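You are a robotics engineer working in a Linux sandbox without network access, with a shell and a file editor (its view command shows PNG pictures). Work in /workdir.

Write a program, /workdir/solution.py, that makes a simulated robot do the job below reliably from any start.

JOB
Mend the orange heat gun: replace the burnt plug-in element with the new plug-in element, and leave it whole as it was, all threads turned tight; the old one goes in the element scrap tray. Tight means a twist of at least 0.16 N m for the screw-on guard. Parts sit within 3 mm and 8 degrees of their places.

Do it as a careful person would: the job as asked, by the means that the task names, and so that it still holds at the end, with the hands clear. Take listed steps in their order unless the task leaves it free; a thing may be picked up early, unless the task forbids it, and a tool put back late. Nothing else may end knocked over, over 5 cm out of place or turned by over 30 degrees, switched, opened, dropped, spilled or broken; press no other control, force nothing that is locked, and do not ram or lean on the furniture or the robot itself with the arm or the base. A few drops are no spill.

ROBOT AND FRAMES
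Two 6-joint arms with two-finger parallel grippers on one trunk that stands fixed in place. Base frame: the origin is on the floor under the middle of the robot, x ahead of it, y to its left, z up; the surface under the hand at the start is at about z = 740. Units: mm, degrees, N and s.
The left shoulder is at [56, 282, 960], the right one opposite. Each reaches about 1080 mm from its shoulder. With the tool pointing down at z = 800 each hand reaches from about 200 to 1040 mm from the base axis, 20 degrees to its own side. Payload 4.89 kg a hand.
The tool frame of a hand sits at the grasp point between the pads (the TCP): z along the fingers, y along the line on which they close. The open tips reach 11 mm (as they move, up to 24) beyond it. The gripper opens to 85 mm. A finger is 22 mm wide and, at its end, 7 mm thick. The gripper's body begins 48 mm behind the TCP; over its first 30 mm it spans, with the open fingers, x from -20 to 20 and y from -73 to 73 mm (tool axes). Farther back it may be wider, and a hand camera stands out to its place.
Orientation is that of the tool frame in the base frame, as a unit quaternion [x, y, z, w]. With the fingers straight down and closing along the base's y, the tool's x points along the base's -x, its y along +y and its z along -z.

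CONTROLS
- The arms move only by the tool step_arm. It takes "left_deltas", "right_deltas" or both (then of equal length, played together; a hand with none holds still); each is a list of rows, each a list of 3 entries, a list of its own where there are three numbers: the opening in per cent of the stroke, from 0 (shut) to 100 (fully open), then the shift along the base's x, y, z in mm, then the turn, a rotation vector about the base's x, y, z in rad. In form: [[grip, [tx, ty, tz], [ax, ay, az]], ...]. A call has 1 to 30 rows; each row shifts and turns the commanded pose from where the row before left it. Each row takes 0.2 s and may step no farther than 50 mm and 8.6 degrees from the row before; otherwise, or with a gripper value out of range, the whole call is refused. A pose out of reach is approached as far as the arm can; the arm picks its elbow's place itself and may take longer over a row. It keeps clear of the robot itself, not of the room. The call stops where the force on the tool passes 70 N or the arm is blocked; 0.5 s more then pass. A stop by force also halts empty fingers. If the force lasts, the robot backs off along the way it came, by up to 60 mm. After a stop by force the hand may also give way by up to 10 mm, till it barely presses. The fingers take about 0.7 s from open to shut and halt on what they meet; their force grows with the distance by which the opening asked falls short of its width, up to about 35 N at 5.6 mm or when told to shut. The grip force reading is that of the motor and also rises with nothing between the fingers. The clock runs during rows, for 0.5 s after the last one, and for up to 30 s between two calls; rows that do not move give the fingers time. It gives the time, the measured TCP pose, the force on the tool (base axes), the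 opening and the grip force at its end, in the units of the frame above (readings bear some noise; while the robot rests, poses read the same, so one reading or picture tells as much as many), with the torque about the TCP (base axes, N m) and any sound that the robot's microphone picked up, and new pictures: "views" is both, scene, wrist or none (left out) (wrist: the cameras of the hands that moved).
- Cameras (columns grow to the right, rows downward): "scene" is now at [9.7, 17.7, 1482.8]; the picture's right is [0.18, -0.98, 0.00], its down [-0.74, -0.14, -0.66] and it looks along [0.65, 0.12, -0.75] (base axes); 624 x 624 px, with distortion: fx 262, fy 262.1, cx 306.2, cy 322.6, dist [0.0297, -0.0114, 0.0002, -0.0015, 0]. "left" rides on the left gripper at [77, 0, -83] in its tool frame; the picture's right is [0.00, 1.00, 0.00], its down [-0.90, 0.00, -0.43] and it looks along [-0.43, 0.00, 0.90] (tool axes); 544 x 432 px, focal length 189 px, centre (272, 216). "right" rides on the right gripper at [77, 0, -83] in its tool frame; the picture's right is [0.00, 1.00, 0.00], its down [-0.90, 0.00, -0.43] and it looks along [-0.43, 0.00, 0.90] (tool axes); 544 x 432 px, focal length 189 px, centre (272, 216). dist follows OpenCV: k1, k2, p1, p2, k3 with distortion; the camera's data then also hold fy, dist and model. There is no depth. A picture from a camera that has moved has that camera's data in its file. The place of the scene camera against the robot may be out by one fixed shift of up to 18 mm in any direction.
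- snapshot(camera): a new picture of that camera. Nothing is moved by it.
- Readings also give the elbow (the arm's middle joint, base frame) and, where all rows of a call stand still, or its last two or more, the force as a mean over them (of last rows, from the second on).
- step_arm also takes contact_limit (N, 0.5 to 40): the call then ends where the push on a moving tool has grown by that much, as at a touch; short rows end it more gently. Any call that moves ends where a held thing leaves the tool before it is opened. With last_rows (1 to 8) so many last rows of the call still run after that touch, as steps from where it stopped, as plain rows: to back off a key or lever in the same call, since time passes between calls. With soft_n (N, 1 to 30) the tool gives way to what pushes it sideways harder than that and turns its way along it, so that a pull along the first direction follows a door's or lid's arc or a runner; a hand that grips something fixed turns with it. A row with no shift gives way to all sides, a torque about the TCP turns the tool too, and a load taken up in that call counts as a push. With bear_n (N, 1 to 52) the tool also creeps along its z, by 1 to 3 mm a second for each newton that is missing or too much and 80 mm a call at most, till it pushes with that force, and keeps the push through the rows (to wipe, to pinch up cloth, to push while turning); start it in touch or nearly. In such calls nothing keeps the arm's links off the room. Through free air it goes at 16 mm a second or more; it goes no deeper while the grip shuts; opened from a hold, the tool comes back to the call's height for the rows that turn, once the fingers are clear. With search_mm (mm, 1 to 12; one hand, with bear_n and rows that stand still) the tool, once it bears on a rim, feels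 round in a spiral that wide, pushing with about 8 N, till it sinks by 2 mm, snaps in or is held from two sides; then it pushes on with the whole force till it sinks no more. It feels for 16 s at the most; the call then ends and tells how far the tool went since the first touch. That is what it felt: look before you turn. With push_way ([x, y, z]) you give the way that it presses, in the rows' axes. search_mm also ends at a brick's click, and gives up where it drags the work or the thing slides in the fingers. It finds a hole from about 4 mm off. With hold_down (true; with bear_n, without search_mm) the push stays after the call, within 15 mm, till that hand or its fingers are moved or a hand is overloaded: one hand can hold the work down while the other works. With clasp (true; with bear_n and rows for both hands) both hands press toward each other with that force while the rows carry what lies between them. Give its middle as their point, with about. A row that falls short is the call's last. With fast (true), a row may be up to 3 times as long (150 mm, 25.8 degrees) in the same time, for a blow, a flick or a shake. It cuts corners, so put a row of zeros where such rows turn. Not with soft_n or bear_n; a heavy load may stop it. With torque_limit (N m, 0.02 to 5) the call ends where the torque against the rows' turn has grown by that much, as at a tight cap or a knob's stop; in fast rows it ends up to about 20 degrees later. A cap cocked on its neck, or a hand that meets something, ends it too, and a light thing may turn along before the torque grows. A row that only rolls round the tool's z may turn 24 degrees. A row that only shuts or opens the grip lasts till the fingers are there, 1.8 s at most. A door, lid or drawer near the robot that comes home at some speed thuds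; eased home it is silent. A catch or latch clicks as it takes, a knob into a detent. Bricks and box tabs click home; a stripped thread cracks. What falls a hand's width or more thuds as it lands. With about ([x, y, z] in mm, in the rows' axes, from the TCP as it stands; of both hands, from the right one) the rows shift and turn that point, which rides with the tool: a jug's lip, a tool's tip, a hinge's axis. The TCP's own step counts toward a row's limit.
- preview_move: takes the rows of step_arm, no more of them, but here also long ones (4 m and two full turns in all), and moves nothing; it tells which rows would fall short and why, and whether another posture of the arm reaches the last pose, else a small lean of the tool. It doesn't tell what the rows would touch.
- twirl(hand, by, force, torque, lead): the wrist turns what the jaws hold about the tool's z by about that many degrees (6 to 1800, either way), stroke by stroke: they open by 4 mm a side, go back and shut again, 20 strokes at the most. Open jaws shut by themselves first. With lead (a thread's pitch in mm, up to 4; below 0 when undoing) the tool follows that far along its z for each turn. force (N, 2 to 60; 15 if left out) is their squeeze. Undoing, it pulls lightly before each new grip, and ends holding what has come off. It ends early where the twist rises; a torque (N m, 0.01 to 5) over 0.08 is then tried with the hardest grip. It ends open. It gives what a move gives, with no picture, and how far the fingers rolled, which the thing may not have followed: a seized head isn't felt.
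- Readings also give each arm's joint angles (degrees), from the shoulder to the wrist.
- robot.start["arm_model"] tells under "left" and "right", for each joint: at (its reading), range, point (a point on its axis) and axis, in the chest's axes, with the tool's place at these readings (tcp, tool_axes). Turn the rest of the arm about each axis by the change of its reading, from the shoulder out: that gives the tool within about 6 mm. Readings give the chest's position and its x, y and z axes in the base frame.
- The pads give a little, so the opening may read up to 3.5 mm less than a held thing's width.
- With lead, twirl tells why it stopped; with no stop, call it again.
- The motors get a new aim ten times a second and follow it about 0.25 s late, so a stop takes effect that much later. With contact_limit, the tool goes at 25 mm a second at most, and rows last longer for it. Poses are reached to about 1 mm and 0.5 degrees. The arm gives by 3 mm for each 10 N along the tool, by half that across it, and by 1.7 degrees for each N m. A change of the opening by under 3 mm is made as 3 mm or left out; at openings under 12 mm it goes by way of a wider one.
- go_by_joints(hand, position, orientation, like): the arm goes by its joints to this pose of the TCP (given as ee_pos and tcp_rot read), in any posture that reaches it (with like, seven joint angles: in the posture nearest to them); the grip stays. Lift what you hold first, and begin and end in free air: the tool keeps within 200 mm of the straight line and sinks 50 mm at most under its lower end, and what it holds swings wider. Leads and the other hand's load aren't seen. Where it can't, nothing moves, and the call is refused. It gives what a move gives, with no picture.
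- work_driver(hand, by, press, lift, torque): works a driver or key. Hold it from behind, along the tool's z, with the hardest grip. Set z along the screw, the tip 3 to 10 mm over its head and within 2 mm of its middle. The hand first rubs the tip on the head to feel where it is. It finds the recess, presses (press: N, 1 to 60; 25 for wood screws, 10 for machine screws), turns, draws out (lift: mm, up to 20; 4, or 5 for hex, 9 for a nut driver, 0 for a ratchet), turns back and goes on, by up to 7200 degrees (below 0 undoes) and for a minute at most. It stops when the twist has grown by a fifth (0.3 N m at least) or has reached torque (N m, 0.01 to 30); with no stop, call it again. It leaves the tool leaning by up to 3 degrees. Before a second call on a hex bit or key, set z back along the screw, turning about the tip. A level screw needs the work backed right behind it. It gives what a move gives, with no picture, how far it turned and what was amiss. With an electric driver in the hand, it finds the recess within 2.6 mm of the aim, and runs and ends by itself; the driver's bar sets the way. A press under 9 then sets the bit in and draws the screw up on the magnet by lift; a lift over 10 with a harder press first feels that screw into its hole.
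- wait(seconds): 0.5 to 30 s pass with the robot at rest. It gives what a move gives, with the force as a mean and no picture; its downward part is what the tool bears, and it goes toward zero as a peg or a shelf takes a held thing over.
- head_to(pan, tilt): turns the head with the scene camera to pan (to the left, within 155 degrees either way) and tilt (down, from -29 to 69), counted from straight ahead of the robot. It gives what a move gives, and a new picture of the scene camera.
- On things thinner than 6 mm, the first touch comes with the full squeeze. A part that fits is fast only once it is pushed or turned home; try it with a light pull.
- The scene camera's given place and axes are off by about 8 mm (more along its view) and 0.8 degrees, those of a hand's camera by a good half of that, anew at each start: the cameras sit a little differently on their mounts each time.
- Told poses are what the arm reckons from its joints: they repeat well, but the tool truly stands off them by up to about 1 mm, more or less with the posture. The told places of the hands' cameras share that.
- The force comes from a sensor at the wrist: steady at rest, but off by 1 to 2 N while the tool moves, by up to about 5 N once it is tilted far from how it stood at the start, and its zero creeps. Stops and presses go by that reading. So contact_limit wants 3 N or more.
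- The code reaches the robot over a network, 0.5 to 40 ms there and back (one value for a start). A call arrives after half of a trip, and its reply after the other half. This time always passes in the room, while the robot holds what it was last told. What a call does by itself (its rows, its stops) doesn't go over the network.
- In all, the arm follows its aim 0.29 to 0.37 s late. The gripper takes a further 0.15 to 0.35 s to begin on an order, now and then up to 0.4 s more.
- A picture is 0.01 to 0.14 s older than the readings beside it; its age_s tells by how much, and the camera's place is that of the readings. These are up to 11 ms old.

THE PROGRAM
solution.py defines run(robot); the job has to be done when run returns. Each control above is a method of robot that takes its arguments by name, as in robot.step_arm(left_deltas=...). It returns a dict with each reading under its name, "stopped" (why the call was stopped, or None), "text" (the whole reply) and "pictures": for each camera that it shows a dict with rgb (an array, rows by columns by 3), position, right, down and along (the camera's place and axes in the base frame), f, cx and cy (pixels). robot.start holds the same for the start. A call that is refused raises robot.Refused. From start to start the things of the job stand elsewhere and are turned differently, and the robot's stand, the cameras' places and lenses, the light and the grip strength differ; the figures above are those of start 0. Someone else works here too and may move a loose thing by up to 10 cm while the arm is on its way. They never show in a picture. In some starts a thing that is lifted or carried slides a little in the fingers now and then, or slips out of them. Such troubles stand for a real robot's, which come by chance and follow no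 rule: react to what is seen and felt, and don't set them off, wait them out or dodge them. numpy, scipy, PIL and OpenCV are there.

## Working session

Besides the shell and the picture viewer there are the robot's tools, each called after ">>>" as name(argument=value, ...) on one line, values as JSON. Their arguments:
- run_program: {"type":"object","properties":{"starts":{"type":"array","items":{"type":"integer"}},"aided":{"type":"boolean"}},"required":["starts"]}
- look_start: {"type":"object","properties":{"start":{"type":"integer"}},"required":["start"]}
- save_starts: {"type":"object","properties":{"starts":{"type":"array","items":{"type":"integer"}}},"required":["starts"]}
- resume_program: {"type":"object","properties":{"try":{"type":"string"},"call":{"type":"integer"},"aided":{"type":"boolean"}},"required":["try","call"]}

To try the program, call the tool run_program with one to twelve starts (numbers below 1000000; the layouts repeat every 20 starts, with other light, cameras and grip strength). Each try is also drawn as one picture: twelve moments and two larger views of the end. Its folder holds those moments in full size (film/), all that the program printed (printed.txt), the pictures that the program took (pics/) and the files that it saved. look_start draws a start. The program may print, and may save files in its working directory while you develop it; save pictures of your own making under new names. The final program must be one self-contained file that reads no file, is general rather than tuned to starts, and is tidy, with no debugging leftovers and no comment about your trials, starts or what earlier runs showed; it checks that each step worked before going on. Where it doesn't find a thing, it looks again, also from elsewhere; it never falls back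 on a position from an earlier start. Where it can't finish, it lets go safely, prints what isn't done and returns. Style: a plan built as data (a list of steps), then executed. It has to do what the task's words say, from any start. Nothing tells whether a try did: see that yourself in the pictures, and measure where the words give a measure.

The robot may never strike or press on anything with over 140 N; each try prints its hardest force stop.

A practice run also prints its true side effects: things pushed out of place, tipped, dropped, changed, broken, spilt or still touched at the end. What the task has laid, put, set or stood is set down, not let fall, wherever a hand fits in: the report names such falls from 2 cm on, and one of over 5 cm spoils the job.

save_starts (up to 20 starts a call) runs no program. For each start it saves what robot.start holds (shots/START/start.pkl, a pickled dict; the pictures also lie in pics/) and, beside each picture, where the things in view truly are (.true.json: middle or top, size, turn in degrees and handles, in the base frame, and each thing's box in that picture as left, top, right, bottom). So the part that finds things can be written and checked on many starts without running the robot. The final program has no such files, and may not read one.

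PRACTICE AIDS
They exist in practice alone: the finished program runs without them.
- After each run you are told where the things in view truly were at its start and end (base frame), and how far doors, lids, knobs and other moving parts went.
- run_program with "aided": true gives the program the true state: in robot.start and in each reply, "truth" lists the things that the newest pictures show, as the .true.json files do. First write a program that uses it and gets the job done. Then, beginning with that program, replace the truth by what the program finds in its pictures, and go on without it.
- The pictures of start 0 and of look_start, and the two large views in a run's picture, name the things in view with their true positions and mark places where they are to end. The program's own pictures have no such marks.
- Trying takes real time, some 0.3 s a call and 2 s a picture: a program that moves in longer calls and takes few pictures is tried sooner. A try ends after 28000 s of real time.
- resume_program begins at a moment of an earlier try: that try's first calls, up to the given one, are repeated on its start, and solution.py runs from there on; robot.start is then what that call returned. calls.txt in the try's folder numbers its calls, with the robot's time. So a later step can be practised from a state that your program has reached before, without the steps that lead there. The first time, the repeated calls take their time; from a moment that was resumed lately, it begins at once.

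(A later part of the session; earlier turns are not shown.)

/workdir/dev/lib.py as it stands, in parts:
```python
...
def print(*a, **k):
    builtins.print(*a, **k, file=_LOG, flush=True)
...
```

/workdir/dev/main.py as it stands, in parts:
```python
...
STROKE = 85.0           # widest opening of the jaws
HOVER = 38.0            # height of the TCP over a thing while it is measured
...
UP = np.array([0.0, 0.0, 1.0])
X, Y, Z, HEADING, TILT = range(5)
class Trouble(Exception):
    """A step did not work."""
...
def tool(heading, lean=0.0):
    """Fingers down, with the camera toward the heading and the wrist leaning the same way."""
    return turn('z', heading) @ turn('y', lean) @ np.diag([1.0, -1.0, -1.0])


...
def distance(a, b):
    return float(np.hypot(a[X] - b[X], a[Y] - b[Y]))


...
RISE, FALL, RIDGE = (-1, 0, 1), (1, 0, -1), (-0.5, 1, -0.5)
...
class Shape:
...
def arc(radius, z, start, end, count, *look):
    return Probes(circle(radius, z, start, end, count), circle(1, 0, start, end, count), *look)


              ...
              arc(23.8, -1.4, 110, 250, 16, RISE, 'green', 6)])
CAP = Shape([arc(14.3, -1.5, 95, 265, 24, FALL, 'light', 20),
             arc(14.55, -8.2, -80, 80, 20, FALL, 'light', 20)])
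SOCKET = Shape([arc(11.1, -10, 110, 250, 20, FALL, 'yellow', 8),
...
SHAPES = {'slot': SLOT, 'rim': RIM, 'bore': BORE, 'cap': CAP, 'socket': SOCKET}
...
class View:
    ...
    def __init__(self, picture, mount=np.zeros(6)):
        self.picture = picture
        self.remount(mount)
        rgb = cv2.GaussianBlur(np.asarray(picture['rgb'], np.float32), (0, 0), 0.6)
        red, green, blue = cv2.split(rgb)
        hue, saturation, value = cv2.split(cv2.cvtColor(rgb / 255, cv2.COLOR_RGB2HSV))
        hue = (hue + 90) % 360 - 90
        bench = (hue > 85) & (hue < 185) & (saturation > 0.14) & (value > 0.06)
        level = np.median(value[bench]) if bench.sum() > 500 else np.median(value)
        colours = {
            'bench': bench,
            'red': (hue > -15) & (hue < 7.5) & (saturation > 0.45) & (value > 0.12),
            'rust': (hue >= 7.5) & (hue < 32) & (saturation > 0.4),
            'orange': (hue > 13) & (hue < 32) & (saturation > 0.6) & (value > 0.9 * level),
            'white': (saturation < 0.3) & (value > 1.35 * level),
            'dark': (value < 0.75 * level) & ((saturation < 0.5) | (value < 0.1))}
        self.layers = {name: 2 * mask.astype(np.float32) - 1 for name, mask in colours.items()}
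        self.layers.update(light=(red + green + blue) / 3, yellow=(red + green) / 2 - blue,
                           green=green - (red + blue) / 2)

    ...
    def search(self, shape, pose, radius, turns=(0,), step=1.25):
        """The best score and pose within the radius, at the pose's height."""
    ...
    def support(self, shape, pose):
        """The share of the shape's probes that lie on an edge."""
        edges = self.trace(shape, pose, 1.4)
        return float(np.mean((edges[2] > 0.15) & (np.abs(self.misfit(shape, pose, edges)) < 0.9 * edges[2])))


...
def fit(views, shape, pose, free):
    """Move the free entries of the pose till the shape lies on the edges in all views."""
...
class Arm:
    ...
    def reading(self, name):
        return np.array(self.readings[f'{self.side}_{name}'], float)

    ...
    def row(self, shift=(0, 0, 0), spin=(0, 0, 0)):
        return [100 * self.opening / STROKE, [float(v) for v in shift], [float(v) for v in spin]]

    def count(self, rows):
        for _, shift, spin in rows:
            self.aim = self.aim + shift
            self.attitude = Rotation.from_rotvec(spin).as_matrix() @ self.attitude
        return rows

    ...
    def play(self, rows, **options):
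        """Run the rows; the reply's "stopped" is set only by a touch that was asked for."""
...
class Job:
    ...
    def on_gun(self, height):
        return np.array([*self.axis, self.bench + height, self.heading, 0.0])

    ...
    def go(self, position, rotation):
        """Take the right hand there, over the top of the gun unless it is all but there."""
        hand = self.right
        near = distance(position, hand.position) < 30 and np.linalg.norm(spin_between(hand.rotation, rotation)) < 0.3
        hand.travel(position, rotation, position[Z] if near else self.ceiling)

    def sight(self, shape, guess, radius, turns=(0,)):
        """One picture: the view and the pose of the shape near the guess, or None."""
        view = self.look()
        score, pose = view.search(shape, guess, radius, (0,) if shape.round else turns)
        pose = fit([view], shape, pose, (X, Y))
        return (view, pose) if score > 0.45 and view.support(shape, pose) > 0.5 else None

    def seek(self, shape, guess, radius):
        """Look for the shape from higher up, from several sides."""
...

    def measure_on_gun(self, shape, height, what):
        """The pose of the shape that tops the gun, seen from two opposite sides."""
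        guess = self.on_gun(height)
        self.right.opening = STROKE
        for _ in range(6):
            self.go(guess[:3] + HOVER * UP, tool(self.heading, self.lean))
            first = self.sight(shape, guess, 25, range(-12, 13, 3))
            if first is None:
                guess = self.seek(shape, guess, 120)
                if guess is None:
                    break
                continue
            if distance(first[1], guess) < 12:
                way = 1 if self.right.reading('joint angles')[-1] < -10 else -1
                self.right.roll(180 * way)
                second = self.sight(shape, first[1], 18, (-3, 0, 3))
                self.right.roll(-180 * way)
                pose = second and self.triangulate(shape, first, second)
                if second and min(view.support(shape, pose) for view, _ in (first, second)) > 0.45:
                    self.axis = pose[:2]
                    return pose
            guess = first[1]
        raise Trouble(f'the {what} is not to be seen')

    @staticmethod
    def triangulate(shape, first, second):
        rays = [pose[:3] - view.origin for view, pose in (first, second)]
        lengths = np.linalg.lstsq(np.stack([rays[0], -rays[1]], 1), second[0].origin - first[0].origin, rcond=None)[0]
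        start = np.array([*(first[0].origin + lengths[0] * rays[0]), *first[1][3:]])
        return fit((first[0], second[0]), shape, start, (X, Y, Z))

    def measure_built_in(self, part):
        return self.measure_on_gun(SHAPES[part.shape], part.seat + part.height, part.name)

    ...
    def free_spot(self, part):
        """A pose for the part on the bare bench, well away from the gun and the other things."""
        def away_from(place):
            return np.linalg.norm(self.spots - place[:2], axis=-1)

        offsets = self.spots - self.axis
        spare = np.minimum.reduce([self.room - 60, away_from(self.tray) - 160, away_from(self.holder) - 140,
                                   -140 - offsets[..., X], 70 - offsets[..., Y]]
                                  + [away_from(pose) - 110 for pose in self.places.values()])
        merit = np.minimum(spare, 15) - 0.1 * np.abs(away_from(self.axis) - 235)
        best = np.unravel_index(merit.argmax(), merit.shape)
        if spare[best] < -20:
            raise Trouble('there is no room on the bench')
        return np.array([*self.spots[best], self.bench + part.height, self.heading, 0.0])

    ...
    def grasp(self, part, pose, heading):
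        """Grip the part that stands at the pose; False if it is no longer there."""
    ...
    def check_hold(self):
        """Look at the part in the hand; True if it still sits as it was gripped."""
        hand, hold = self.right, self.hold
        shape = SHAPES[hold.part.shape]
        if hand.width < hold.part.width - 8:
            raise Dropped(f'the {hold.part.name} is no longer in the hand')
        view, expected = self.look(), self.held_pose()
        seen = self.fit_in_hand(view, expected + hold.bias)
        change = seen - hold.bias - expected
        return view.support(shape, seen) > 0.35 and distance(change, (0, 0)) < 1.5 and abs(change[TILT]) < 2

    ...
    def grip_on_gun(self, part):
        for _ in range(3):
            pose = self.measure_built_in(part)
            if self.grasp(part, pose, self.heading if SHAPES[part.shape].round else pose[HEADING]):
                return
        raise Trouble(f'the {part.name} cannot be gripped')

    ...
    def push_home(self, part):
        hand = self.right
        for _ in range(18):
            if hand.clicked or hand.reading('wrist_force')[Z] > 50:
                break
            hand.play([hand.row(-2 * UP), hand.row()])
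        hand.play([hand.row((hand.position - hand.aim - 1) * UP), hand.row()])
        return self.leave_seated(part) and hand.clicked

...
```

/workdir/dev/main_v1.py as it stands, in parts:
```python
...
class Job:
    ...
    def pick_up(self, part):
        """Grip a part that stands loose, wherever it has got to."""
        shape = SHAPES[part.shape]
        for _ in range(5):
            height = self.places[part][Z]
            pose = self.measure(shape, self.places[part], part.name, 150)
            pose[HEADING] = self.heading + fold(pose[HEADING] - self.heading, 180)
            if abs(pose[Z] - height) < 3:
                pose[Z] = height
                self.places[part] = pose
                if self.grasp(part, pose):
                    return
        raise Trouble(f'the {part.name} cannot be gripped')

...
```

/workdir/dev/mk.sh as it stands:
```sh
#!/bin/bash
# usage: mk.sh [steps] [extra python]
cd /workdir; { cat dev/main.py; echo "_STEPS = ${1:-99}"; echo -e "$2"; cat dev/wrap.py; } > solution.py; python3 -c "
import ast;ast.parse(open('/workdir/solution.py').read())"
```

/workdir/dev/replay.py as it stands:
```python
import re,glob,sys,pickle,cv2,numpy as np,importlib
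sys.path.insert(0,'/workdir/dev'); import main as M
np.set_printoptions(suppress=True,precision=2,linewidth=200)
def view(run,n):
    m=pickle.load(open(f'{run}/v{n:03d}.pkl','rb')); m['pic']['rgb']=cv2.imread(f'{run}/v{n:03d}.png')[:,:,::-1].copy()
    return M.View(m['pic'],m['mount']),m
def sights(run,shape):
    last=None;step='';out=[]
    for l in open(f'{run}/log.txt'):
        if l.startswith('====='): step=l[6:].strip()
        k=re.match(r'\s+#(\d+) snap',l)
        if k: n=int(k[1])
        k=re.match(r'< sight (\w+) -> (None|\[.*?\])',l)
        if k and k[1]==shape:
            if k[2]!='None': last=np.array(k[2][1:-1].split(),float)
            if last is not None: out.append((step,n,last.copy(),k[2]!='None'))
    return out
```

View /workdir/pics/m024b.png

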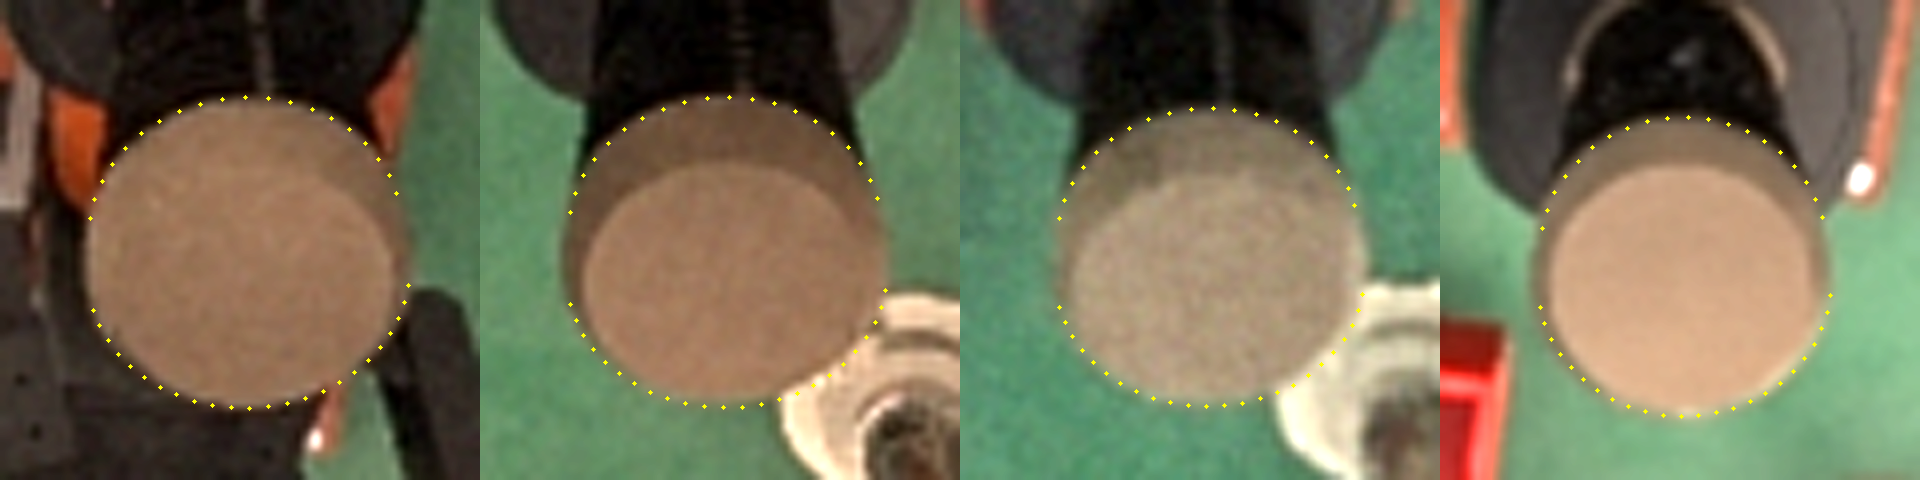

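```bash
cd /workdir; python3 - <<'EOF'
import sys; sys.path.insert(0,'dev')
from replay import *
def cap(layer,c): return M.Shape([M.arc(14.3,-1.5,95,265,24,M.FALL,layer,c),M.arc(14.55,-8.2,-80,80,20,M.FALL,layer,c)])
for run in sorted(glob.glob('runs/024_*')):
    seen={}
    for step,n,pose,ok in sights(run,'cap'):
        seen[step]=seen.get(step,0)+1
        if seen[step]>2: continue
        v,m=view(run,n); rgb=cv2.GaussianBlur(m['pic']['rgb'].astype(np.float32),(0,0),0.6)
        v.layers['tan']=(rgb*[1,1.25,1.6]).min(2)
        o=[]
        for sh in (cap('light',20),cap('tan',20)):
            sc,p=v.search(sh,pose,25); p=M.fit([v],sh,p,(0,1)); o.append(f'{sc:.2f} {v.support(sh,p):.2f} {(p-pose)[:2]}')
        print(run[5:],step[:22],n,' | '.join(o))
EOF
```

```text
024_start1 pull the burnt element 131 0.96 1.00 [ 0.01 -0.01] | 0.98 0.98 [-0.06 -0.01]
024_start1 pull the burnt element 133 0.47 0.64 [-0.01 -0.01] | 0.66 0.77 [0.08 0.05]
024_start1 put the burnt element  158 0.87 1.00 [-0.01 -0.01] | 0.99 1.00 [-0.05 -0.05]
024_start1 plug the new element i 169 1.00 1.00 [-0.01 -0.  ] | 1.00 1.00 [-0.04  0.01]
024_start1 plug the new element i 171 1.00 1.00 [0. 0.] | 1.00 1.00 [0.03 0.  ]
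024_start1 put the tube and its s 231 1.00 0.98 [-0.01  0.  ] | 1.00 0.95 [-0.03  0.  ]
024_start1 put the tube and its s 233 1.00 0.98 [-0.01 -0.01] | 1.00 0.98 [-0.02 -0.01]
024_start16 pull the burnt element 125 0.87 0.86 [ 0. -0.] | 0.96 0.93 [ 0.04 -0.01]
024_start16 pull the burnt element 127 0.68 0.70 [0.03 0.01] | 0.90 0.80 [-0.04 -0.01]
024_start16 put the burnt element  152 0.48 0.59 [ 0.02 -0.  ] | 0.82 0.82 [ 0.01 -0.07]
024_start16 plug the new element i 163 1.00 1.00 [-0.01  0.01] | 1.00 1.00 [-0.   -0.01]
024_start16 plug the new element i 165 1.00 0.95 [0.01 0.01] | 1.00 0.95 [ 0.03 -0.01]
024_start16 put the tube and its s 193 1.00 0.98 [-0.  0.] | 1.00 0.98 [-0.01 -0.  ]
024_start16 put the tube and its s 195 1.00 1.00 [-0.01 -0.  ] | 1.00 1.00 [-0.01 -0.01]
024_start2 pull the burnt element 129 0.88 0.91 [-0.03  0.  ] | 0.94 0.98 [0. 0.]
024_start2 pull the burnt element 131 0.35 0.39 [ 1.48 -6.47] | 0.44 0.55 [0.03 0.27]
```

```bash
cd /workdir; awk '/===== plug the new/{f=1} /===== put the tube and/{f=0} f' runs/024_start1/log.txt | cut -c1-230 | grep -v "snapshot$"
```

```text
===== plug the new element in
  #159 [330] r step_ p=[460.3 46.3 1064.4] h=-82.3 z=[0.1 -0.1] j7=-60.9 f=[-0.3 0.3 -0.4] w=85.2 e=[-0.4 -0.5 0.1][0.0 -0.0 0.0] 
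  #160 [332] r step_ p=[597.6 118.6 1064.0] h=-82.8 z=[-0.1 0.1] j7=-62.4 f=[-0.9 0.1 -0.1] w=85.2 e=[-0.3 -0.2 -0.3][0.1 0.1 -0.1] 
  #161 [334] r step_ p=[597.5 118.7 921.4] h=-82.8 z=[-0.1 0.1] j7=-62.4 f=[-0.3 0.2 0.1] w=85.2 e=[-0.4 -0.1 0.1][0.1 0.1 -0.1] 
< sight socket -> [597.99 118.33 883.31 -82.66 0. ] support 0.85
  #163 [336] r step_ p=[597.3 118.5 921.6] h=97.0 z=[0.1 0.1] j7=117.9 f=[-0.1 0.2 -0.1] w=85.2 e=[-0.5 -0.3 0.3][0.1 -0.1 -0.3] 
< sight socket -> [597.51 119.11 883.31 -82.66 0. ] support 1.00
  #165 [339] r step_ p=[597.7 118.6 921.6] h=-82.7 z=[-0.1 0.1] j7=-62.5 f=[-0.1 0.6 0.3] w=85.2 e=[-0.1 -0.2 0.3][0.1 0.1 -0.0] 
< measure_on_gun socket -> [597.76 118.75 882.58 -82.66 0. ] 
> pick_up new element
< grip_heading new element -> -82.66 T[new p [680, -50, 788] top 833 yaw -90 tilt 0]
  #166 [341] r step_ p=[597.8 118.8 1064.7] h=-82.7 z=[-0.1 0.1] j7=-62.5 f=[-0.4 0.1 0.1] w=53.1 e=[-0.0 -0.0 0.4][0.1 0.1 -0.0] 
  #167 [343] r step_ p=[679.3 -51.5 1064.2] h=-82.7 z=[-0.2 0.2] j7=-77.4 f=[-0.4 0.4 -0.1] w=53.1 e=[0.7 -0.5 -0.1][0.2 0.2 -0.0] 
  #168 [345] r step_ p=[679.3 -51.1 872.2] h=-82.7 z=[-0.1 0.1] j7=-77.3 f=[-0.7 0.1 0.1] w=53.1 e=[0.7 -0.1 -0.1][0.1 0.1 -0.0] 
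< sight cap -> [678.78 -50.73 834.31 0. 0. ] support 1.00
< locate new element -> [678.78 -50.73 834.31 0. 0. ] T[new p [680, -50, 788] top 833 yaw -90 tilt 0]
< grip_heading new element -> -82.66 T[new p [680, -50, 788] top 833 yaw -90 tilt 0]
> grasp new element [678.78 -50.73 834.31 0. 0. ] -82.66
  #170 [346] r step_ p=[678.3 -50.9 860.3] h=-82.7 z=[-0.1 0.1] j7=-77.3 f=[-0.3 0.8 0.2] w=53.1 e=[-0.5 -0.2 -0.0][0.1 0.1 -0.0] 
< sight cap -> [678.66 -50.53 834.31 0. 0. ] support 0.98
  #172 [348] r step_* p=[679.1 -50.8 827.5] h=-82.7 z=[-0.1 0.1] j7=-77.3 f=[0.0 0.5 0.0] w=53.1 e=[0.3 -0.1 0.2][0.1 0.1 -0.0] 
  #173 [349] r step_ p=[679.1 -50.8 827.7] h=-82.7 z=[-0.1 0.1] j7=-77.3 f=[-0.5 0.6 0.0] w=53.1 e=[0.3 -0.1 0.4][0.1 0.1 -0.0] 
  #174 [350] r step_ p=[679.1 -50.9 827.8] h=-82.7 z=[-0.2 -0.0] j7=-77.2 f=[-0.3 0.2 0.1] w=29.1 e=[0.2 -0.2 0.4][-0.0 0.1 -0.0] 
< fit_in_hand view -> [678.05 -50.47 834.31 -82.71 0.01] T[new p [680, -50, 788] top 833 yaw -90 tilt 1] expected [679.09 -50.69 834.31 -82.71 0.01] bias [0. 0. 0. 0. 0.] support 0.70
< grasp new element -> True T[new p [680, -50, 788] top 833 yaw -90 tilt 1]
  #176 [352] r step_ p=[679.2 -50.8 868.1] h=-82.7 z=[-0.2 -0.0] j7=-77.2 f=[0.0 1.2 -0.7] w=29.1 e=[0.3 -0.1 0.3][-0.0 0.1 -0.0] 
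< pick_up new element -> None T[new p [679, -50, 828] top 873 yaw -90 tilt 1]
> lower_onto new element [597.76 118.75 963.31 -82.66 0. ]
  #177 [354] r step_ p=[678.8 -50.6 1063.7] h=-82.7 z=[-0.2 -0.0] j7=-77.2 f=[-0.3 0.0 -1.4] w=29.1 e=[-0.1 0.2 -0.6][-0.0 0.1 -0.0] 
  #178 [356] r step_ p=[598.0 118.1 1064.4] h=-82.7 z=[0.0 -0.2] j7=-62.4 f=[0.5 0.1 -0.7] w=28.8 e=[0.2 -0.4 0.1][-0.2 -0.0 -0.0] 
  #179 [357] r step_ p=[597.9 118.2 984.3] h=-82.7 z=[0.1 -0.1] j7=-62.4 f=[-0.1 0.6 -0.5] w=28.8 e=[0.1 -0.3 -0.5][-0.1 -0.1 -0.0] 
< fit_in_hand view -> [596.68 117.03 990.81 -82.71 -0.09] T[new p [598, 118, 943] top 989 yaw -92 tilt 0] expected [597.86 118.42 990.81 -82.71 -0.09] bias [-1.04 0.22 0. 0. 0. ] support 0.64
< check_hold -> False T[new p [598, 118, 943] top 989 yaw -92 tilt 0] expected [597.86 118.42 990.81 -82.71 -0.09] bias [-1.04 0.22 0. 0. 0. ]
< lower_onto new element -> False T[new p [598, 118, 943] top 989 yaw -92 tilt 0]
< free_spot new element -> [ 439.1 -255.77 831.31 -82.66 0. ] T[new p [598, 118, 943] top 989 yaw -92 tilt 0]
> set_down [ 439.1 -255.77 831.31 -82.66 0. ]
  #181 [359] r step_ p=[597.9 118.0 1063.8] h=-82.7 z=[0.0 -0.2] j7=-62.4 f=[-0.2 0.6 -1.2] w=28.8 e=[0.1 -0.5 -0.5][-0.1 0.0 -0.0] 
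  #182 [362] r step_ p=[439.3 -256.3 1064.3] h=-82.7 z=[0.0 -0.2] j7=-92.8 f=[-0.1 0.6 -1.0] w=28.8 e=[0.2 -0.3 -0.0][-0.2 -0.0 -0.0] 
  #183 [364] r step_ p=[439.5 -256.1 869.5] h=-82.7 z=[0.1 -0.1] j7=-92.8 f=[-0.6 0.7 -0.2] w=28.8 e=[0.4 -0.1 -0.3][-0.1 -0.1 -0.0] 
< fit_in_hand view -> [ 439.01 -256.88 876.01 -82.71 -0.09] T[new p [440, -256, 828] top 873 yaw -92 tilt 0] expected [ 439.46 -255.88 876.01 -82.71 -0.09] bias [-1.04 0.22 0. 0. 0. ] support 0.61
< check_hold -> True T[new p [440, -256, 828] top 873 yaw -92 tilt 0] expected [ 439.46 -255.88 876.01 -82.71 -0.09] bias [-1.04 0.22 0. 0. 0. ]
  #185 [367] r step_* p=[439.9 -256.0 826.1] h=-82.7 z=[0.1 -0.2] j7=-92.7 f=[0.3 0.1 0.7] w=28.8 ## stopped in row 2 (right hand): TOUCH
  #186 [368] r step_ p=[439.8 -256.0 826.1] h=-82.7 z=[0.1 -0.2] j7=-92.8 f=[0.6 0.2 0.1] w=50.7 e=[-0.1 0.0 0.0][0.0 -0.0 -0.0] 
  #187 [370] r step_ p=[439.4 -256.0 871.3] h=-82.7 z=[0.1 -0.2] j7=-92.7 f=[-0.9 0.6 -1.0] w=50.7 e=[-0.5 0.0 0.2][0.0 -0.0 -0.0] 
< sight cap -> [ 439.24 -256.55 831.31 -82.66 0. ] support 1.00
< set_down [ 439.1 -255.77 831.31 -82.66 0. ] -> None
  #189 [372] r step_ p=[439.0 -256.0 1064.4] h=-82.7 z=[0.1 -0.2] j7=-92.7 f=[-0.5 0.6 -0.9] w=85.2 e=[-0.8 0.0 0.1][0.0 -0.0 -0.0] 
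  #190 [375] r step_ p=[597.3 118.1 1064.0] h=-82.7 z=[0.0 -0.2] j7=-62.4 f=[0.0 0.8 0.2] w=85.2 e=[-0.5 -0.7 -0.3][-0.2 -0.0 -0.0] 
  #191 [377] r step_ p=[598.1 118.2 921.3] h=-82.7 z=[0.0 -0.0] j7=-62.4 f=[0.1 0.3 0.0] w=85.2 e=[0.3 -0.6 -0.0][-0.0 -0.0 -0.0] 
< sight socket -> [597.82 118.3 883.31 -82.66 0. ] support 0.90
  #193 [379] r step_ p=[598.5 118.3 921.8] h=97.3 z=[-0.1 -0.4] j7=117.7 f=[-0.8 0.3 -0.5] w=85.2 e=[0.7 -0.3 0.5][-0.4 0.1 -0.0] 
< sight socket -> [597.96 119.14 883.31 -82.66 0. ] support 0.95
  #195 [382] r step_ p=[597.9 118.3 921.6] h=-82.8 z=[-0.1 0.4] j7=-62.5 f=[0.0 0.3 -0.4] w=85.2 e=[0.1 -0.3 0.3][0.4 0.1 -0.1] 
< measure_on_gun socket -> [597.89 118.7 882.67 -82.66 0. ] 
> pick_up new element
< grip_heading new element -> -82.66 T[new p [440, -256, 785] top 830 yaw -92 tilt 0]
  #196 [383] r step_ p=[597.8 118.2 1064.5] h=-82.8 z=[-0.1 0.4] j7=-62.4 f=[0.1 0.5 -0.3] w=53.1 e=[-0.0 -0.4 0.2][0.4 0.1 -0.1] 
  #197 [387] r step_ p=[439.7 -257.5 1064.4] h=-82.8 z=[-0.0 0.2] j7=-93.1 f=[0.5 0.5 -0.2] w=53.1 e=[0.5 -1.0 0.1][0.2 0.0 -0.1] 
  #198 [389] r step_ p=[440.0 -257.1 869.6] h=-82.8 z=[-0.0 0.2] j7=-93.1 f=[-0.4 0.0 0.5] w=53.1 e=[0.8 -0.6 0.3][0.2 0.0 -0.1] 
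< sight cap -> [ 439.01 -256.54 831.31 -82.66 0. ] support 1.00
< locate new element -> [ 439.01 -256.54 831.31 -82.66 0. ] T[new p [440, -256, 785] top 830 yaw -92 tilt 0]
< grip_heading new element -> -82.66 T[new p [440, -256, 785] top 830 yaw -92 tilt 0]
> grasp new element [ 439.01 -256.54 831.31 -82.66 0. ] -82.66
  #200 [390] r step_ p=[438.9 -257.2 857.8] h=-82.8 z=[-0.1 0.2] j7=-93.0 f=[0.0 0.1 0.0] w=53.1 e=[-0.1 -0.7 0.5][0.2 0.1 -0.1] 
< sight cap -> [ 439.2 -256.33 831.31 -82.66 0. ] support 1.00
  #202 [392] r step_* p=[439.0 -257.1 824.3] h=-82.8 z=[-0.1 0.2] j7=-93.0 f=[-0.3 0.3 -0.4] w=53.1 e=[-0.0 -0.6 -0.0][0.2 0.1 -0.1] 
  #203 [393] r step_ p=[439.1 -257.1 824.4] h=-82.8 z=[-0.0 0.2] j7=-93.0 f=[-0.2 0.5 -0.2] w=53.1 e=[0.1 -0.6 0.1][0.2 0.0 -0.1] 
  #204 [394] r step_ p=[439.1 -257.1 824.4] h=-82.8 z=[-0.1 0.2] j7=-93.0 f=[-0.5 0.1 0.8] w=28.8 e=[0.1 -0.4 0.1][0.2 0.1 -0.1] 
< fit_in_hand view -> [ 437.82 -256.29 831.31 -82.78 0.25] T[new p [439, -256, 785] top 830 yaw -92 tilt 1] expected [ 439.04 -256.54 831.31 -82.78 0.25] bias [0. 0. 0. 0. 0.] support 0.64
< grasp new element -> True T[new p [439, -256, 785] top 830 yaw -92 tilt 1]
  #206 [396] r step_ p=[438.6 -257.1 864.3] h=-82.8 z=[-0.1 0.2] j7=-93.0 f=[0.3 0.6 -0.6] w=28.8 e=[-0.4 -0.4 -0.1][0.2 0.1 -0.1] 
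< pick_up new element -> None T[new p [439, -256, 825] top 870 yaw -92 tilt 1]
> lower_onto new element [597.89 118.7 963.31 -82.66 0. ]
  #207 [398] r step_ p=[438.5 -257.1 1064.6] h=-82.8 z=[-0.1 0.2] j7=-93.0 f=[-0.2 -0.2 -0.9] w=28.8 e=[-0.4 -0.3 0.3][0.1 0.1 -0.1] 
  #208 [401] r step_ p=[598.1 117.6 1063.6] h=-82.3 z=[-0.2 -0.2] j7=-62.9 f=[-0.3 0.2 -0.3] w=28.8 e=[0.1 -0.5 -0.7][-0.2 0.2 0.4] 
  #209 [402] r step_ p=[598.9 117.0 984.4] h=-82.3 z=[-0.2 -0.1] j7=-63.0 f=[-0.4 0.4 -0.4] w=28.8 e=[0.9 -1.1 -0.0][-0.1 0.2 0.4] 
< fit_in_hand view -> [597.82 118.16 991.3 -82.3 -0.06] T[new p [599, 118, 945] top 991 yaw -92 tilt 1] expected [598.85 117.6 991.3 -82.3 -0.06] bias [-1.21 0.25 0. 0. 0. ] support 0.70
< check_hold -> True T[new p [599, 118, 945] top 991 yaw -92 tilt 1] expected [598.85 117.6 991.3 -82.3 -0.06] bias [-1.21 0.25 0. 0. 0. ]
  #211 [403] r step_ p=[599.1 117.2 970.5] h=-82.8 z=[-0.1 -0.1] j7=-62.4 f=[0.4 0.5 -0.8] w=28.8 e=[1.1 -0.9 0.1][-0.1 0.1 -0.1] 
  #212 [404] r step_ p=[599.0 117.2 970.5] h=-82.8 z=[-0.1 -0.1] j7=-62.4 f=[0.4 0.4 -0.4] w=28.8 e=[1.0 -0.9 0.1][-0.1 0.1 -0.1] 
  #213 [405] r step_ p=[597.9 118.2 970.5] h=-82.8 z=[-0.1 -0.1] j7=-62.3 f=[0.6 0.3 -0.1] w=28.8 e=[-0.1 0.1 0.1][-0.1 0.1 -0.1] 
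  #214 [407] r step_* p=[598.1 118.2 957.2] h=-82.8 z=[-0.1 -0.1] j7=-62.3 f=[0.2 0.8 1.1] w=28.8 ## stopped in row 1 (right hand): TOUCH
< lower_onto new element -> True T[new p [598, 119, 918] top 963 yaw -92 tilt 0]
  #215 [408] r step_ p=[598.2 118.3 957.1] h=-82.8 z=[-0.1 -0.1] j7=-62.3 f=[-0.1 0.4 4.5] w=28.8 e=[0.1 0.1 1.9][0.0 0.0 0.0] 
  #216 [409] r step_ p=[598.3 118.0 957.1] h=-82.8 z=[-0.1 0.1] j7=-62.4 f=[0.5 1.2 7.5] w=28.8 e=[0.2 -0.2 3.9][0.2 0.0 -0.0] 
  #217 [410] r step_ p=[598.6 118.3 957.0] h=-82.8 z=[0.0 -0.0] j7=-62.4 f=[-0.3 0.2 11.3] w=28.8 e=[0.5 0.1 5.8][0.1 -0.1 -0.0] 
  #218 [411] r step_ p=[598.2 118.1 956.9] h=-82.8 z=[0.2 0.1] j7=-62.4 f=[0.4 0.6 15.0] w=28.8 e=[0.1 -0.1 7.7][0.2 -0.3 0.0] 
  #219 [412] r step_ p=[598.4 118.3 956.8] h=-82.8 z=[0.5 0.2] j7=-62.4 f=[-0.3 0.0 17.5] w=28.8 e=[0.3 0.1 9.6][0.3 -0.6 0.0] 
  #220 [413] r step_ p=[598.8 118.7 955.6] h=-82.8 z=[0.2 0.3] j7=-62.4 f=[1.3 0.5 21.2] w=28.8 e=[0.7 0.5 10.4][0.3 -0.3 0.0] ## heard: snap
  #221 [414] r step_ p=[598.4 118.3 955.7] h=-82.8 z=[0.4 0.3] j7=-62.3 f=[2.3 2.0 1.9] w=28.8 e=[0.3 0.1 1.1][0.4 -0.5 0.0] 
  #222 [416] r step_ p=[597.8 118.1 954.1] h=-82.3 z=[0.3 -0.3] j7=-62.7 f=[-0.5 0.2 -0.6] w=50.7 e=[-0.3 -0.1 -0.5][-0.2 -0.4 0.5] 
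  #223 [417] r step_ p=[597.6 117.9 998.9] h=-82.3 z=[0.3 -0.3] j7=-62.7 f=[0.0 0.6 -1.6] w=50.7 e=[-0.5 -0.3 -0.2][-0.2 -0.4 0.5] 
  #224 [418] r step_ p=[597.7 118.0 1000.7] h=-82.3 z=[0.3 -0.3] j7=-62.7 f=[-0.1 0.2 -1.3] w=85.2 e=[-0.3 -0.1 -0.6][-0.2 -0.3 0.4] 
  #225 [419] r step_ p=[597.8 119.1 1000.9] h=-82.7 z=[-0.0 0.2] j7=-62.4 f=[0.3 -0.1 -0.8] w=85.2 e=[-0.1 0.4 -0.4][0.2 0.0 -0.0] 
< sight cap -> [597.76 118.89 963.31 -82.66 0. ] support 1.00
  #227 [422] r step_ p=[598.1 118.3 1001.3] h=97.2 z=[0.1 0.1] j7=117.7 f=[-0.6 0.6 -0.3] w=85.2 e=[0.2 -0.5 0.1][0.0 -0.1 -0.1] 
< sight cap -> [598.01 118.28 963.31 -82.66 0. ] support 1.00
  #229 [424] r step_ p=[598.2 118.5 1001.3] h=-82.5 z=[-0.1 0.1] j7=-62.7 f=[0.4 0.3 -0.8] w=85.2 e=[0.3 -0.3 0.1][0.0 0.1 0.2] 
< measure_on_gun cap -> [597.9 118.59 963.78 -82.66 0. ] T[new p [599, 119, 917] top 962 yaw -92 tilt 0]
< leave_seated new element -> True T[new p [599, 119, 917] top 962 yaw -92 tilt 0]
```

```bash
cd /workdir; cat > solution.py <<'EOF'
import numpy as np
def run(robot):
    p=np.array(robot.start['right_ee_pos']); print(p, robot.start['left_elbow'], robot.start['left_ee_pos'])
    for z in (1064,):
        for y in range(360,-1,-40):
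            o=''
            for x in range(280,561,40):
                r=robot.preview_move(right_deltas=[[47,[x-p[0],y-p[1],z-p[2]],[0,0,0]]])['text']
                o+=' .' if 'short by' not in r else (' A' if 'other arm' in r else ' x')
            print(z,y,o)
EOF
grep -n "===== put the nozzle down" -A3 runs/024_start5/log.txt runs/024_start2/log.txt runs/024_start16/log.txt | grep "#" | cut -c1-120
```

```text
runs/024_start5/log.txt-95-  #62 [78] r step_ p=[598.4 219.4 1062.8] h=-82.5 z=[-0.2 -0.0] j7=-56.9 f=[0.2 -0.9 -0.4] w=
runs/024_start2/log.txt-98-  #65 [82] r step_ p=[602.6 120.9 1063.5] h=-82.1 z=[-0.1 -0.1] j7=-63.1 f=[0.5 0.1 -0.6] w=4
runs/024_start16/log.txt-94-  #61 [79] r step_ p=[700.3 168.1 1064.3] h=-82.3 z=[-1.6 12.0] j7=-66.8 f=[-1.0 0.2 -0.5] w
```

>>> resume_program(try="024_start5", call=62, aided=true)

```text
start 5: the program ran to its end; ended at 78 s after 80 calls; force stops 0; side effects: rg body is still touched; rg nozzle is still touched; picture: runs/025_start5/film.png
truly, at the start (base frame, mm): flanged outlet tube middle [600.0, 220.0, 931.0], turned -90.0 degrees; new plug-in element middle [680.0, 50.0, 788.0], turned -90.0 degrees; screw-on guard middle [600.0, 220.0, 899.0], turned -90.0 degrees; wide nozzle middle [600.0, 220.0, 991.0], turned -90.0 degrees; element scrap tray top [504.0, 18.0, 744.0], turned -84.0 degrees; element scrap tray middle [504.0, 18.0, 757.0], turned -84.0 degrees
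truly, at the end (base frame, mm): flanged outlet tube middle [599.0, 220.0, 931.0], turned -90.0 degrees; new plug-in element middle [680.0, 50.0, 788.0], turned -90.0 degrees; screw-on guard middle [600.0, 220.0, 899.0], turned -90.0 degrees; wide nozzle middle [598.0, 220.0, 1068.0], turned -90.0 degrees; burnt plug-in element middle [600.0, 220.0, 917.0], turned -90.0 degrees; element scrap tray top [504.0, 18.0, 744.0], turned -84.0 degrees; stripped gun body middle [600.0, 285.0, 815.0], turned -90.0 degrees; element scrap tray middle [504.0, 18.0, 757.0], turned -84.0 degrees; hot end leaflet middle [792.0, 550.0, 873.0], turned -93.0 degrees
[ 598.6  219.3 1062.6] [237.0, 455.2, 1345.0] [599.2, 290.0, 814.0]
1064 360  A A A A x x x x
1064 320  A A A A . . x x
1064 280  A A A . . . . x
1064 240  A A A . . . . .
1064 200  A A . . . . . .
1064 160  . . . . . . . .
1064 120  . . . . . . . .
1064 80  . . . . . . . .
1064 40  . . . . . . . .
1064 0  . . . . . . . .
```

```bash
cd /workdir; cat > dev/ed.py <<'EOF'
class Ed:
    def __init__(s,p='/workdir/dev/main.py'): s.p=p; s.s=open(p).read()
    def between(s,a,b): i=s.s.index(a); return s.s[i:s.s.index(b,i)]
    def rep(s,old,new):
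        assert s.s.count(old)==1,(s.s.count(old),old[:80]); s.s=s.s.replace(old,new)
    def block(s,a,b,new): s.rep(s.between(a,b),new)
    def save(s): open(s.p,'w').write(s.s)
EOF
python3 - <<'EOF'
import sys; sys.path.insert(0,'dev')
from ed import Ed
e=Ed()
e.rep("""CAP = Shape([arc(14.3, -1.5, 95, 265, 24, FALL, 'light', 20),
             arc(14.55, -8.2, -80, 80, 20, FALL, 'light', 20)])""","""CAP = Shape([arc(14.3, -1.5, 95, 265, 24, FALL, 'tan', 20),
             arc(14.55, -8.2, -80, 80, 20, FALL, 'tan', 20)])""")
e.rep("green=green - (red + blue) / 2)","green=green - (red + blue) / 2, tan=np.minimum.reduce([red, 1.25 * green, 1.6 * blue]))")
e.block("    def measure_on_gun(self, shape, height, what):","    @staticmethod\n    def triangulate",
'''    def spot_on_gun(self, shape, height, what):
        """Hover over the shape that tops the gun; gives the view and the pose seen in it."""
        guess = self.on_gun(height)
        self.right.opening = STROKE
        for _ in range(5):
            self.go(guess[:3] + HOVER * UP, tool(self.heading, self.lean))
            seen = self.sight(shape, guess, 25, range(-12, 13, 3))
            if seen and distance(seen[1], guess) < 12:
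                self.axis = seen[1][:2]
                return seen
            guess = seen[1] if seen else self.seek(shape, guess, 120)
            if guess is None:
                break
        raise Trouble(f'the {what} is not to be seen')

    def measure_on_gun(self, shape, height, what):
        """The pose of the shape that tops the gun, with its true height, from two sides."""
        for roll in (180, 135, 100, 160):
            first = self.spot_on_gun(shape, height, what)
            roll *= 1 if self.right.reading('joint angles')[-1] < -10 else -1
            self.right.roll(roll)
            second = self.sight(shape, first[1], 18, (-3, 0, 3))
            self.right.roll(-roll)
            if second:
                pose = self.triangulate(shape, first, second)
                if min(view.support(shape, pose) for view, _ in (first, second)) > 0.45:
                    self.axis = pose[:2]
                    return pose
        raise Trouble(f'the views of the {what} do not agree')

''')
e.rep('''            pose = self.measure_built_in(part)
            if self.grasp(part, pose, self.heading if SHAPES[part.shape].round else pose[HEADING]):
''','''            shape = SHAPES[part.shape]
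            _, pose = self.spot_on_gun(shape, part.seat + part.height, part.name)
            if self.grasp(part, pose, self.heading if shape.round else pose[HEADING]):
''')
e.rep('''                                   -140 - offsets[..., X], 70 - offsets[..., Y]]''','''                                   away_from(self.left.reading('elbow')) - 350,
                                   -140 - offsets[..., X], 70 - offsets[..., Y]]''')
e.rep("distance(change, (0, 0)) < 1.5 and abs(change[TILT]) < 2","distance(change, (0, 0)) < 2.5 and abs(change[TILT]) < 2.5")
e.rep('''            if hand.clicked or hand.reading('wrist_force')[Z] > 50:
                break
            hand.play([hand.row(-2 * UP), hand.row()])
''','''            last = hand.clicked or hand.reading('wrist_force')[Z] > 48
            hand.play([hand.row(-2 * UP), hand.row()])
            if last:
                break
''')
e.save()
EOF
dev/mk.sh
```

```text
(no output)
```

>>> run_program(starts=[2,5,4,11,13,14,15,17], aided=true)

```text
start 2: the program ran to its end; ended at 482 s after 285 calls; force stops 0; side effects: none; picture: runs/026_start2/film.png
truly, at the start (base frame, mm): flanged outlet tube middle [600.0, 120.0, 931.0], turned -90.0 degrees; new plug-in element middle [680.0, -50.0, 788.0], turned -90.0 degrees; screw-on guard middle [600.0, 120.0, 899.0], turned -90.0 degrees; wide nozzle middle [600.0, 120.0, 991.0], turned -90.0 degrees; element scrap tray top [515.0, -209.0, 744.0], turned -98.0 degrees; element scrap tray middle [515.0, -209.0, 757.0], turned -98.0 degrees
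truly, at the end (base frame, mm): flanged outlet tube middle [376.0, -87.0, 789.0], turned -94.0 degrees; new plug-in element middle [601.0, 120.0, 917.0], turned -91.0 degrees; screw-on guard middle [377.0, -87.0, 767.0], turned -4.0 degrees; wide nozzle middle [381.0, 39.0, 769.0], turned -91.0 degrees; burnt plug-in element middle [516.0, -207.0, 789.0], turned -93.0 degrees; element scrap tray top [515.0, -209.0, 744.0], turned -98.0 degrees; stripped gun body middle [601.0, 185.0, 815.0], turned -90.0 degrees; hot end leaflet middle [791.0, 304.0, 873.0], turned -85.0 degrees; element scrap tray middle [515.0, -209.0, 757.0], turned -98.0 degrees; guide pillar middle [605.0, 645.0, 777.0], turned -90.0 degrees
Could not screw the guard on tight: the guard is not to be seen.
Not done: screw the guard on tight; push the nozzle on; let go of the gun; check the gun; take the hands away.

start 5: the program ran to its end; ended at 599 s after 297 calls; force stops 0; side effects: none; picture: runs/026_start5/film.png
truly, at the start (base frame, mm): flanged outlet tube middle [600.0, 220.0, 931.0], turned -90.0 degrees; new plug-in element middle [680.0, 50.0, 788.0], turned -90.0 degrees; screw-on guard middle [600.0, 220.0, 899.0], turned -90.0 degrees; wide nozzle middle [600.0, 220.0, 991.0], turned -90.0 degrees; element scrap tray top [504.0, 18.0, 744.0], turned -84.0 degrees; element scrap tray middle [504.0, 18.0, 757.0], turned -84.0 degrees
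truly, at the end (base frame, mm): flanged outlet tube middle [598.0, 220.0, 931.0], turned -90.0 degrees; new plug-in element middle [599.0, 220.0, 917.0], turned -90.0 degrees; screw-on guard middle [599.0, 220.0, 900.0], turned 0.0 degrees; wide nozzle middle [598.0, 220.0, 991.0], turned -91.0 degrees; burnt plug-in element middle [503.0, 18.0, 789.0], turned -90.0 degrees; element scrap tray top [504.0, 18.0, 744.0], turned -84.0 degrees; stripped gun body middle [599.0, 285.0, 815.0], turned -90.0 degrees; hot end leaflet middle [792.0, 550.0, 873.0], turned -93.0 degrees; element scrap tray middle [504.0, 18.0, 757.0], turned -84.0 degrees; guide pillar middle [605.0, 745.0, 777.0], turned -90.0 degrees
The heat gun is mended.

start 4: the program ran to its end; ended at 466 s after 287 calls; force stops 0; side effects: none; picture: runs/026_start4/film.png
truly, at the start (base frame, mm): flanged outlet tube middle [600.0, 70.0, 931.0], turned -90.0 degrees; new plug-in element middle [680.0, -100.0, 788.0], turned -90.0 degrees; screw-on guard middle [600.0, 70.0, 899.0], turned -90.0 degrees; wide nozzle middle [600.0, 70.0, 991.0], turned -90.0 degrees; element scrap tray top [566.0, -277.0, 744.0], turned -120.0 degrees; element scrap tray middle [566.0, -277.0, 757.0], turned -120.0 degrees
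truly, at the end (base frame, mm): flanged outlet tube middle [424.0, 68.0, 789.0], turned -91.0 degrees; new plug-in element middle [599.0, 69.0, 917.0], turned -91.0 degrees; screw-on guard middle [424.0, 68.0, 767.0], turned -12.0 degrees; wide nozzle middle [399.0, -56.0, 769.0], turned -91.0 degrees; burnt plug-in element middle [565.0, -276.0, 789.0], turned -91.0 degrees; element scrap tray top [566.0, -277.0, 744.0], turned -120.0 degrees; stripped gun body middle [600.0, 134.0, 815.0], turned -90.0 degrees; hot end leaflet middle [808.0, 470.0, 873.0], turned -108.0 degrees; guide pillar middle [605.0, 595.0, 777.0], turned -90.0 degrees; element scrap tray middle [566.0, -277.0, 757.0], turned -120.0 degrees
Could not screw the guard on tight: the guard is not to be seen.
Not done: screw the guard on tight; push the nozzle on; let go of the gun; check the gun; take the hands away.

start 11: the program ran to its end; ended at 577 s after 295 calls; force stops 0; side effects: none; picture: runs/026_start11/film.png
truly, at the start (base frame, mm): flanged outlet tube middle [600.0, 120.0, 931.0], turned -90.0 degrees; new plug-in element middle [680.0, -50.0, 788.0], turned -90.0 degrees; screw-on guard middle [600.0, 120.0, 899.0], turned -90.0 degrees; wide nozzle middle [600.0, 120.0, 991.0], turned -90.0 degrees; element scrap tray top [480.0, -143.0, 744.0], turned -96.0 degrees; stripped gun body middle [600.0, 185.0, 815.0], turned -90.0 degrees
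truly, at the end (base frame, mm): flanged outlet tube middle [600.0, 119.0, 931.0], turned -90.0 degrees; screw-on guard middle [600.0, 120.0, 900.0], turned 2.0 degrees; wide nozzle middle [600.0, 119.0, 991.0], turned -91.0 degrees; burnt plug-in element middle [480.0, -141.0, 789.0], turned -90.0 degrees; element scrap tray top [480.0, -143.0, 744.0], turned -96.0 degrees; stripped gun body middle [600.0, 185.0, 815.0], turned -90.0 degrees; hot end leaflet middle [831.0, 323.0, 873.0], turned -84.0 degrees; element scrap tray middle [480.0, -143.0, 757.0], turned -96.0 degrees; guide pillar middle [605.0, 645.0, 777.0], turned -90.0 degrees
The heat gun is mended.

start 13: the program ran to its end; ended at 706 s after 379 calls; force stops 0; side effects: none; picture: runs/026_start13/film.png
truly, at the start (base frame, mm): flanged outlet tube middle [600.0, 220.0, 931.0], turned -90.0 degrees; new plug-in element middle [680.0, 50.0, 788.0], turned -90.0 degrees; screw-on guard middle [600.0, 220.0, 899.0], turned -90.0 degrees; wide nozzle middle [600.0, 220.0, 991.0], turned -90.0 degrees; element scrap tray top [470.0, -87.0, 744.0], turned -122.0 degrees; element scrap tray middle [470.0, -87.0, 757.0], turned -122.0 degrees; stripped gun body middle [600.0, 285.0, 815.0], turned -90.0 degrees
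truly, at the end (base frame, mm): flanged outlet tube middle [598.0, 220.0, 931.0], turned -90.0 degrees; new plug-in element middle [599.0, 220.0, 917.0], turned -91.0 degrees; screw-on guard middle [599.0, 220.0, 900.0], turned -17.0 degrees; wide nozzle middle [598.0, 220.0, 991.0], turned -90.0 degrees; burnt plug-in element middle [469.0, -88.0, 789.0], turned -91.0 degrees; element scrap tray top [470.0, -87.0, 744.0], turned -122.0 degrees; stripped gun body middle [599.0, 285.0, 815.0], turned -90.0 degrees; hot end leaflet middle [818.0, 388.0, 873.0], turned -91.0 degrees; element scrap tray middle [470.0, -87.0, 757.0], turned -122.0 degrees; guide pillar middle [605.0, 745.0, 777.0], turned -90.0 degrees
The heat gun is mended.

start 14: the program ran to its end; ended at 610 s after 296 calls; force stops 0; side effects: none; picture: runs/026_start14/film.png
truly, at the start (base frame, mm): flanged outlet tube middle [600.0, 70.0, 931.0], turned -90.0 degrees; new plug-in element middle [680.0, -100.0, 788.0], turned -90.0 degrees; screw-on guard middle [600.0, 70.0, 899.0], turned -90.0 degrees; wide nozzle middle [600.0, 70.0, 991.0], turned -90.0 degrees; element scrap tray top [462.0, -228.0, 744.0], turned -121.0 degrees; stripped gun body middle [600.0, 135.0, 815.0], turned -90.0 degrees
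truly, at the end (base frame, mm): flanged outlet tube middle [601.0, 70.0, 931.0], turned -90.0 degrees; new plug-in element middle [601.0, 70.0, 917.0], turned -90.0 degrees; screw-on guard middle [601.0, 70.0, 900.0], turned -23.0 degrees; wide nozzle middle [601.0, 70.0, 991.0], turned -91.0 degrees; burnt plug-in element middle [464.0, -225.0, 789.0], turned -90.0 degrees; element scrap tray top [462.0, -228.0, 744.0], turned -121.0 degrees; stripped gun body middle [600.0, 135.0, 815.0], turned -90.0 degrees; hot end leaflet middle [819.0, 380.0, 873.0], turned -99.0 degrees; element scrap tray middle [462.0, -228.0, 757.0], turned -121.0 degrees; guide pillar middle [605.0, 595.0, 777.0], turned -90.0 degrees
The heat gun is mended.

start 15: the program ran to its end; ended at 89 s after 68 calls; force stops 0; side effects: none; picture: runs/026_start15/film.png
truly, at the start (base frame, mm): flanged outlet tube middle [650.0, 70.0, 931.0], turned -90.0 degrees; new plug-in element middle [730.0, -100.0, 788.0], turned -90.0 degrees; screw-on guard middle [650.0, 70.0, 899.0], turned -90.0 degrees; wide nozzle middle [650.0, 70.0, 991.0], turned -90.0 degrees; element scrap tray top [518.0, -130.0, 744.0], turned -116.0 degrees; element scrap tray middle [518.0, -130.0, 757.0], turned -116.0 degrees
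truly, at the end (base frame, mm): flanged outlet tube middle [650.0, 70.0, 931.0], turned -90.0 degrees; new plug-in element middle [730.0, -100.0, 788.0], turned -90.0 degrees; screw-on guard middle [651.0, 70.0, 899.0], turned -90.0 degrees; wide nozzle middle [650.0, 70.0, 1003.0], turned -92.0 degrees; element scrap tray top [518.0, -130.0, 744.0], turned -116.0 degrees; stripped gun body middle [651.0, 135.0, 815.0], turned -90.0 degrees; hot end leaflet middle [816.0, 375.0, 873.0], turned -86.0 degrees; element scrap tray middle [518.0, -130.0, 757.0], turned -116.0 degrees; guide pillar middle [655.0, 595.0, 777.0], turned -90.0 degrees
Could not put the nozzle down: the part slipped out of the fingers.
While letting go: the nozzle is no longer in the hand
Not done: put the nozzle down; unscrew the guard; put the guard down; lift the tube and its sleeve off; put the tube down; pull the burnt element out; put the burnt element in the scrap tray; plug the new element in; put the tube and its sleeve back; screw the guard on tight; push the nozzle on; let go of the gun; check the gun; take the hands away.

start 17: the program ran to its end; ended at 12 s after 8 calls; force stops 0; side effects: none; picture: runs/026_start17/film.png
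truly, at the start (base frame, mm): flanged outlet tube middle [650.0, 70.0, 931.0], turned -90.0 degrees; new plug-in element middle [730.0, -100.0, 788.0], turned -90.0 degrees; screw-on guard middle [650.0, 70.0, 899.0], turned -90.0 degrees; wide nozzle middle [650.0, 70.0, 991.0], turned -90.0 degrees; element scrap tray top [617.0, -122.0, 744.0], turned -72.0 degrees
truly, at the end (base frame, mm): flanged outlet tube middle [650.0, 70.0, 931.0], turned -90.0 degrees; new plug-in element middle [730.0, -100.0, 788.0], turned -90.0 degrees; screw-on guard middle [650.0, 70.0, 899.0], turned -90.0 degrees; wide nozzle middle [650.0, 70.0, 991.0], turned -90.0 degrees; element scrap tray top [617.0, -122.0, 744.0], turned -72.0 degrees; stripped gun body middle [650.0, 135.0, 815.0], turned -90.0 degrees; hot end leaflet middle [818.0, 410.0, 873.0], turned -85.0 degrees; element scrap tray middle [617.0, -122.0, 757.0], turned -72.0 degrees; guide pillar middle [655.0, 595.0, 777.0], turned -90.0 degrees
Could not calibrate the hand camera: the right hand cannot reach [ 760.  295. 1003.].
While letting go: the right hand cannot reach [ 698.  155. 1063.]
Not done: calibrate the hand camera; measure the gun; find the tray and room for the parts; hold the gun; pull the nozzle off; put the nozzle down; unscrew the guard; put the guard down; lift the tube and its sleeve off; put the tube down; pull the burnt element out; put the burnt element in the scrap tray; plug the new element in; put the tube and its sleeve back; screw the guard on tight; push the nozzle on; let go of the gun; check the gun; take the hands away.
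```

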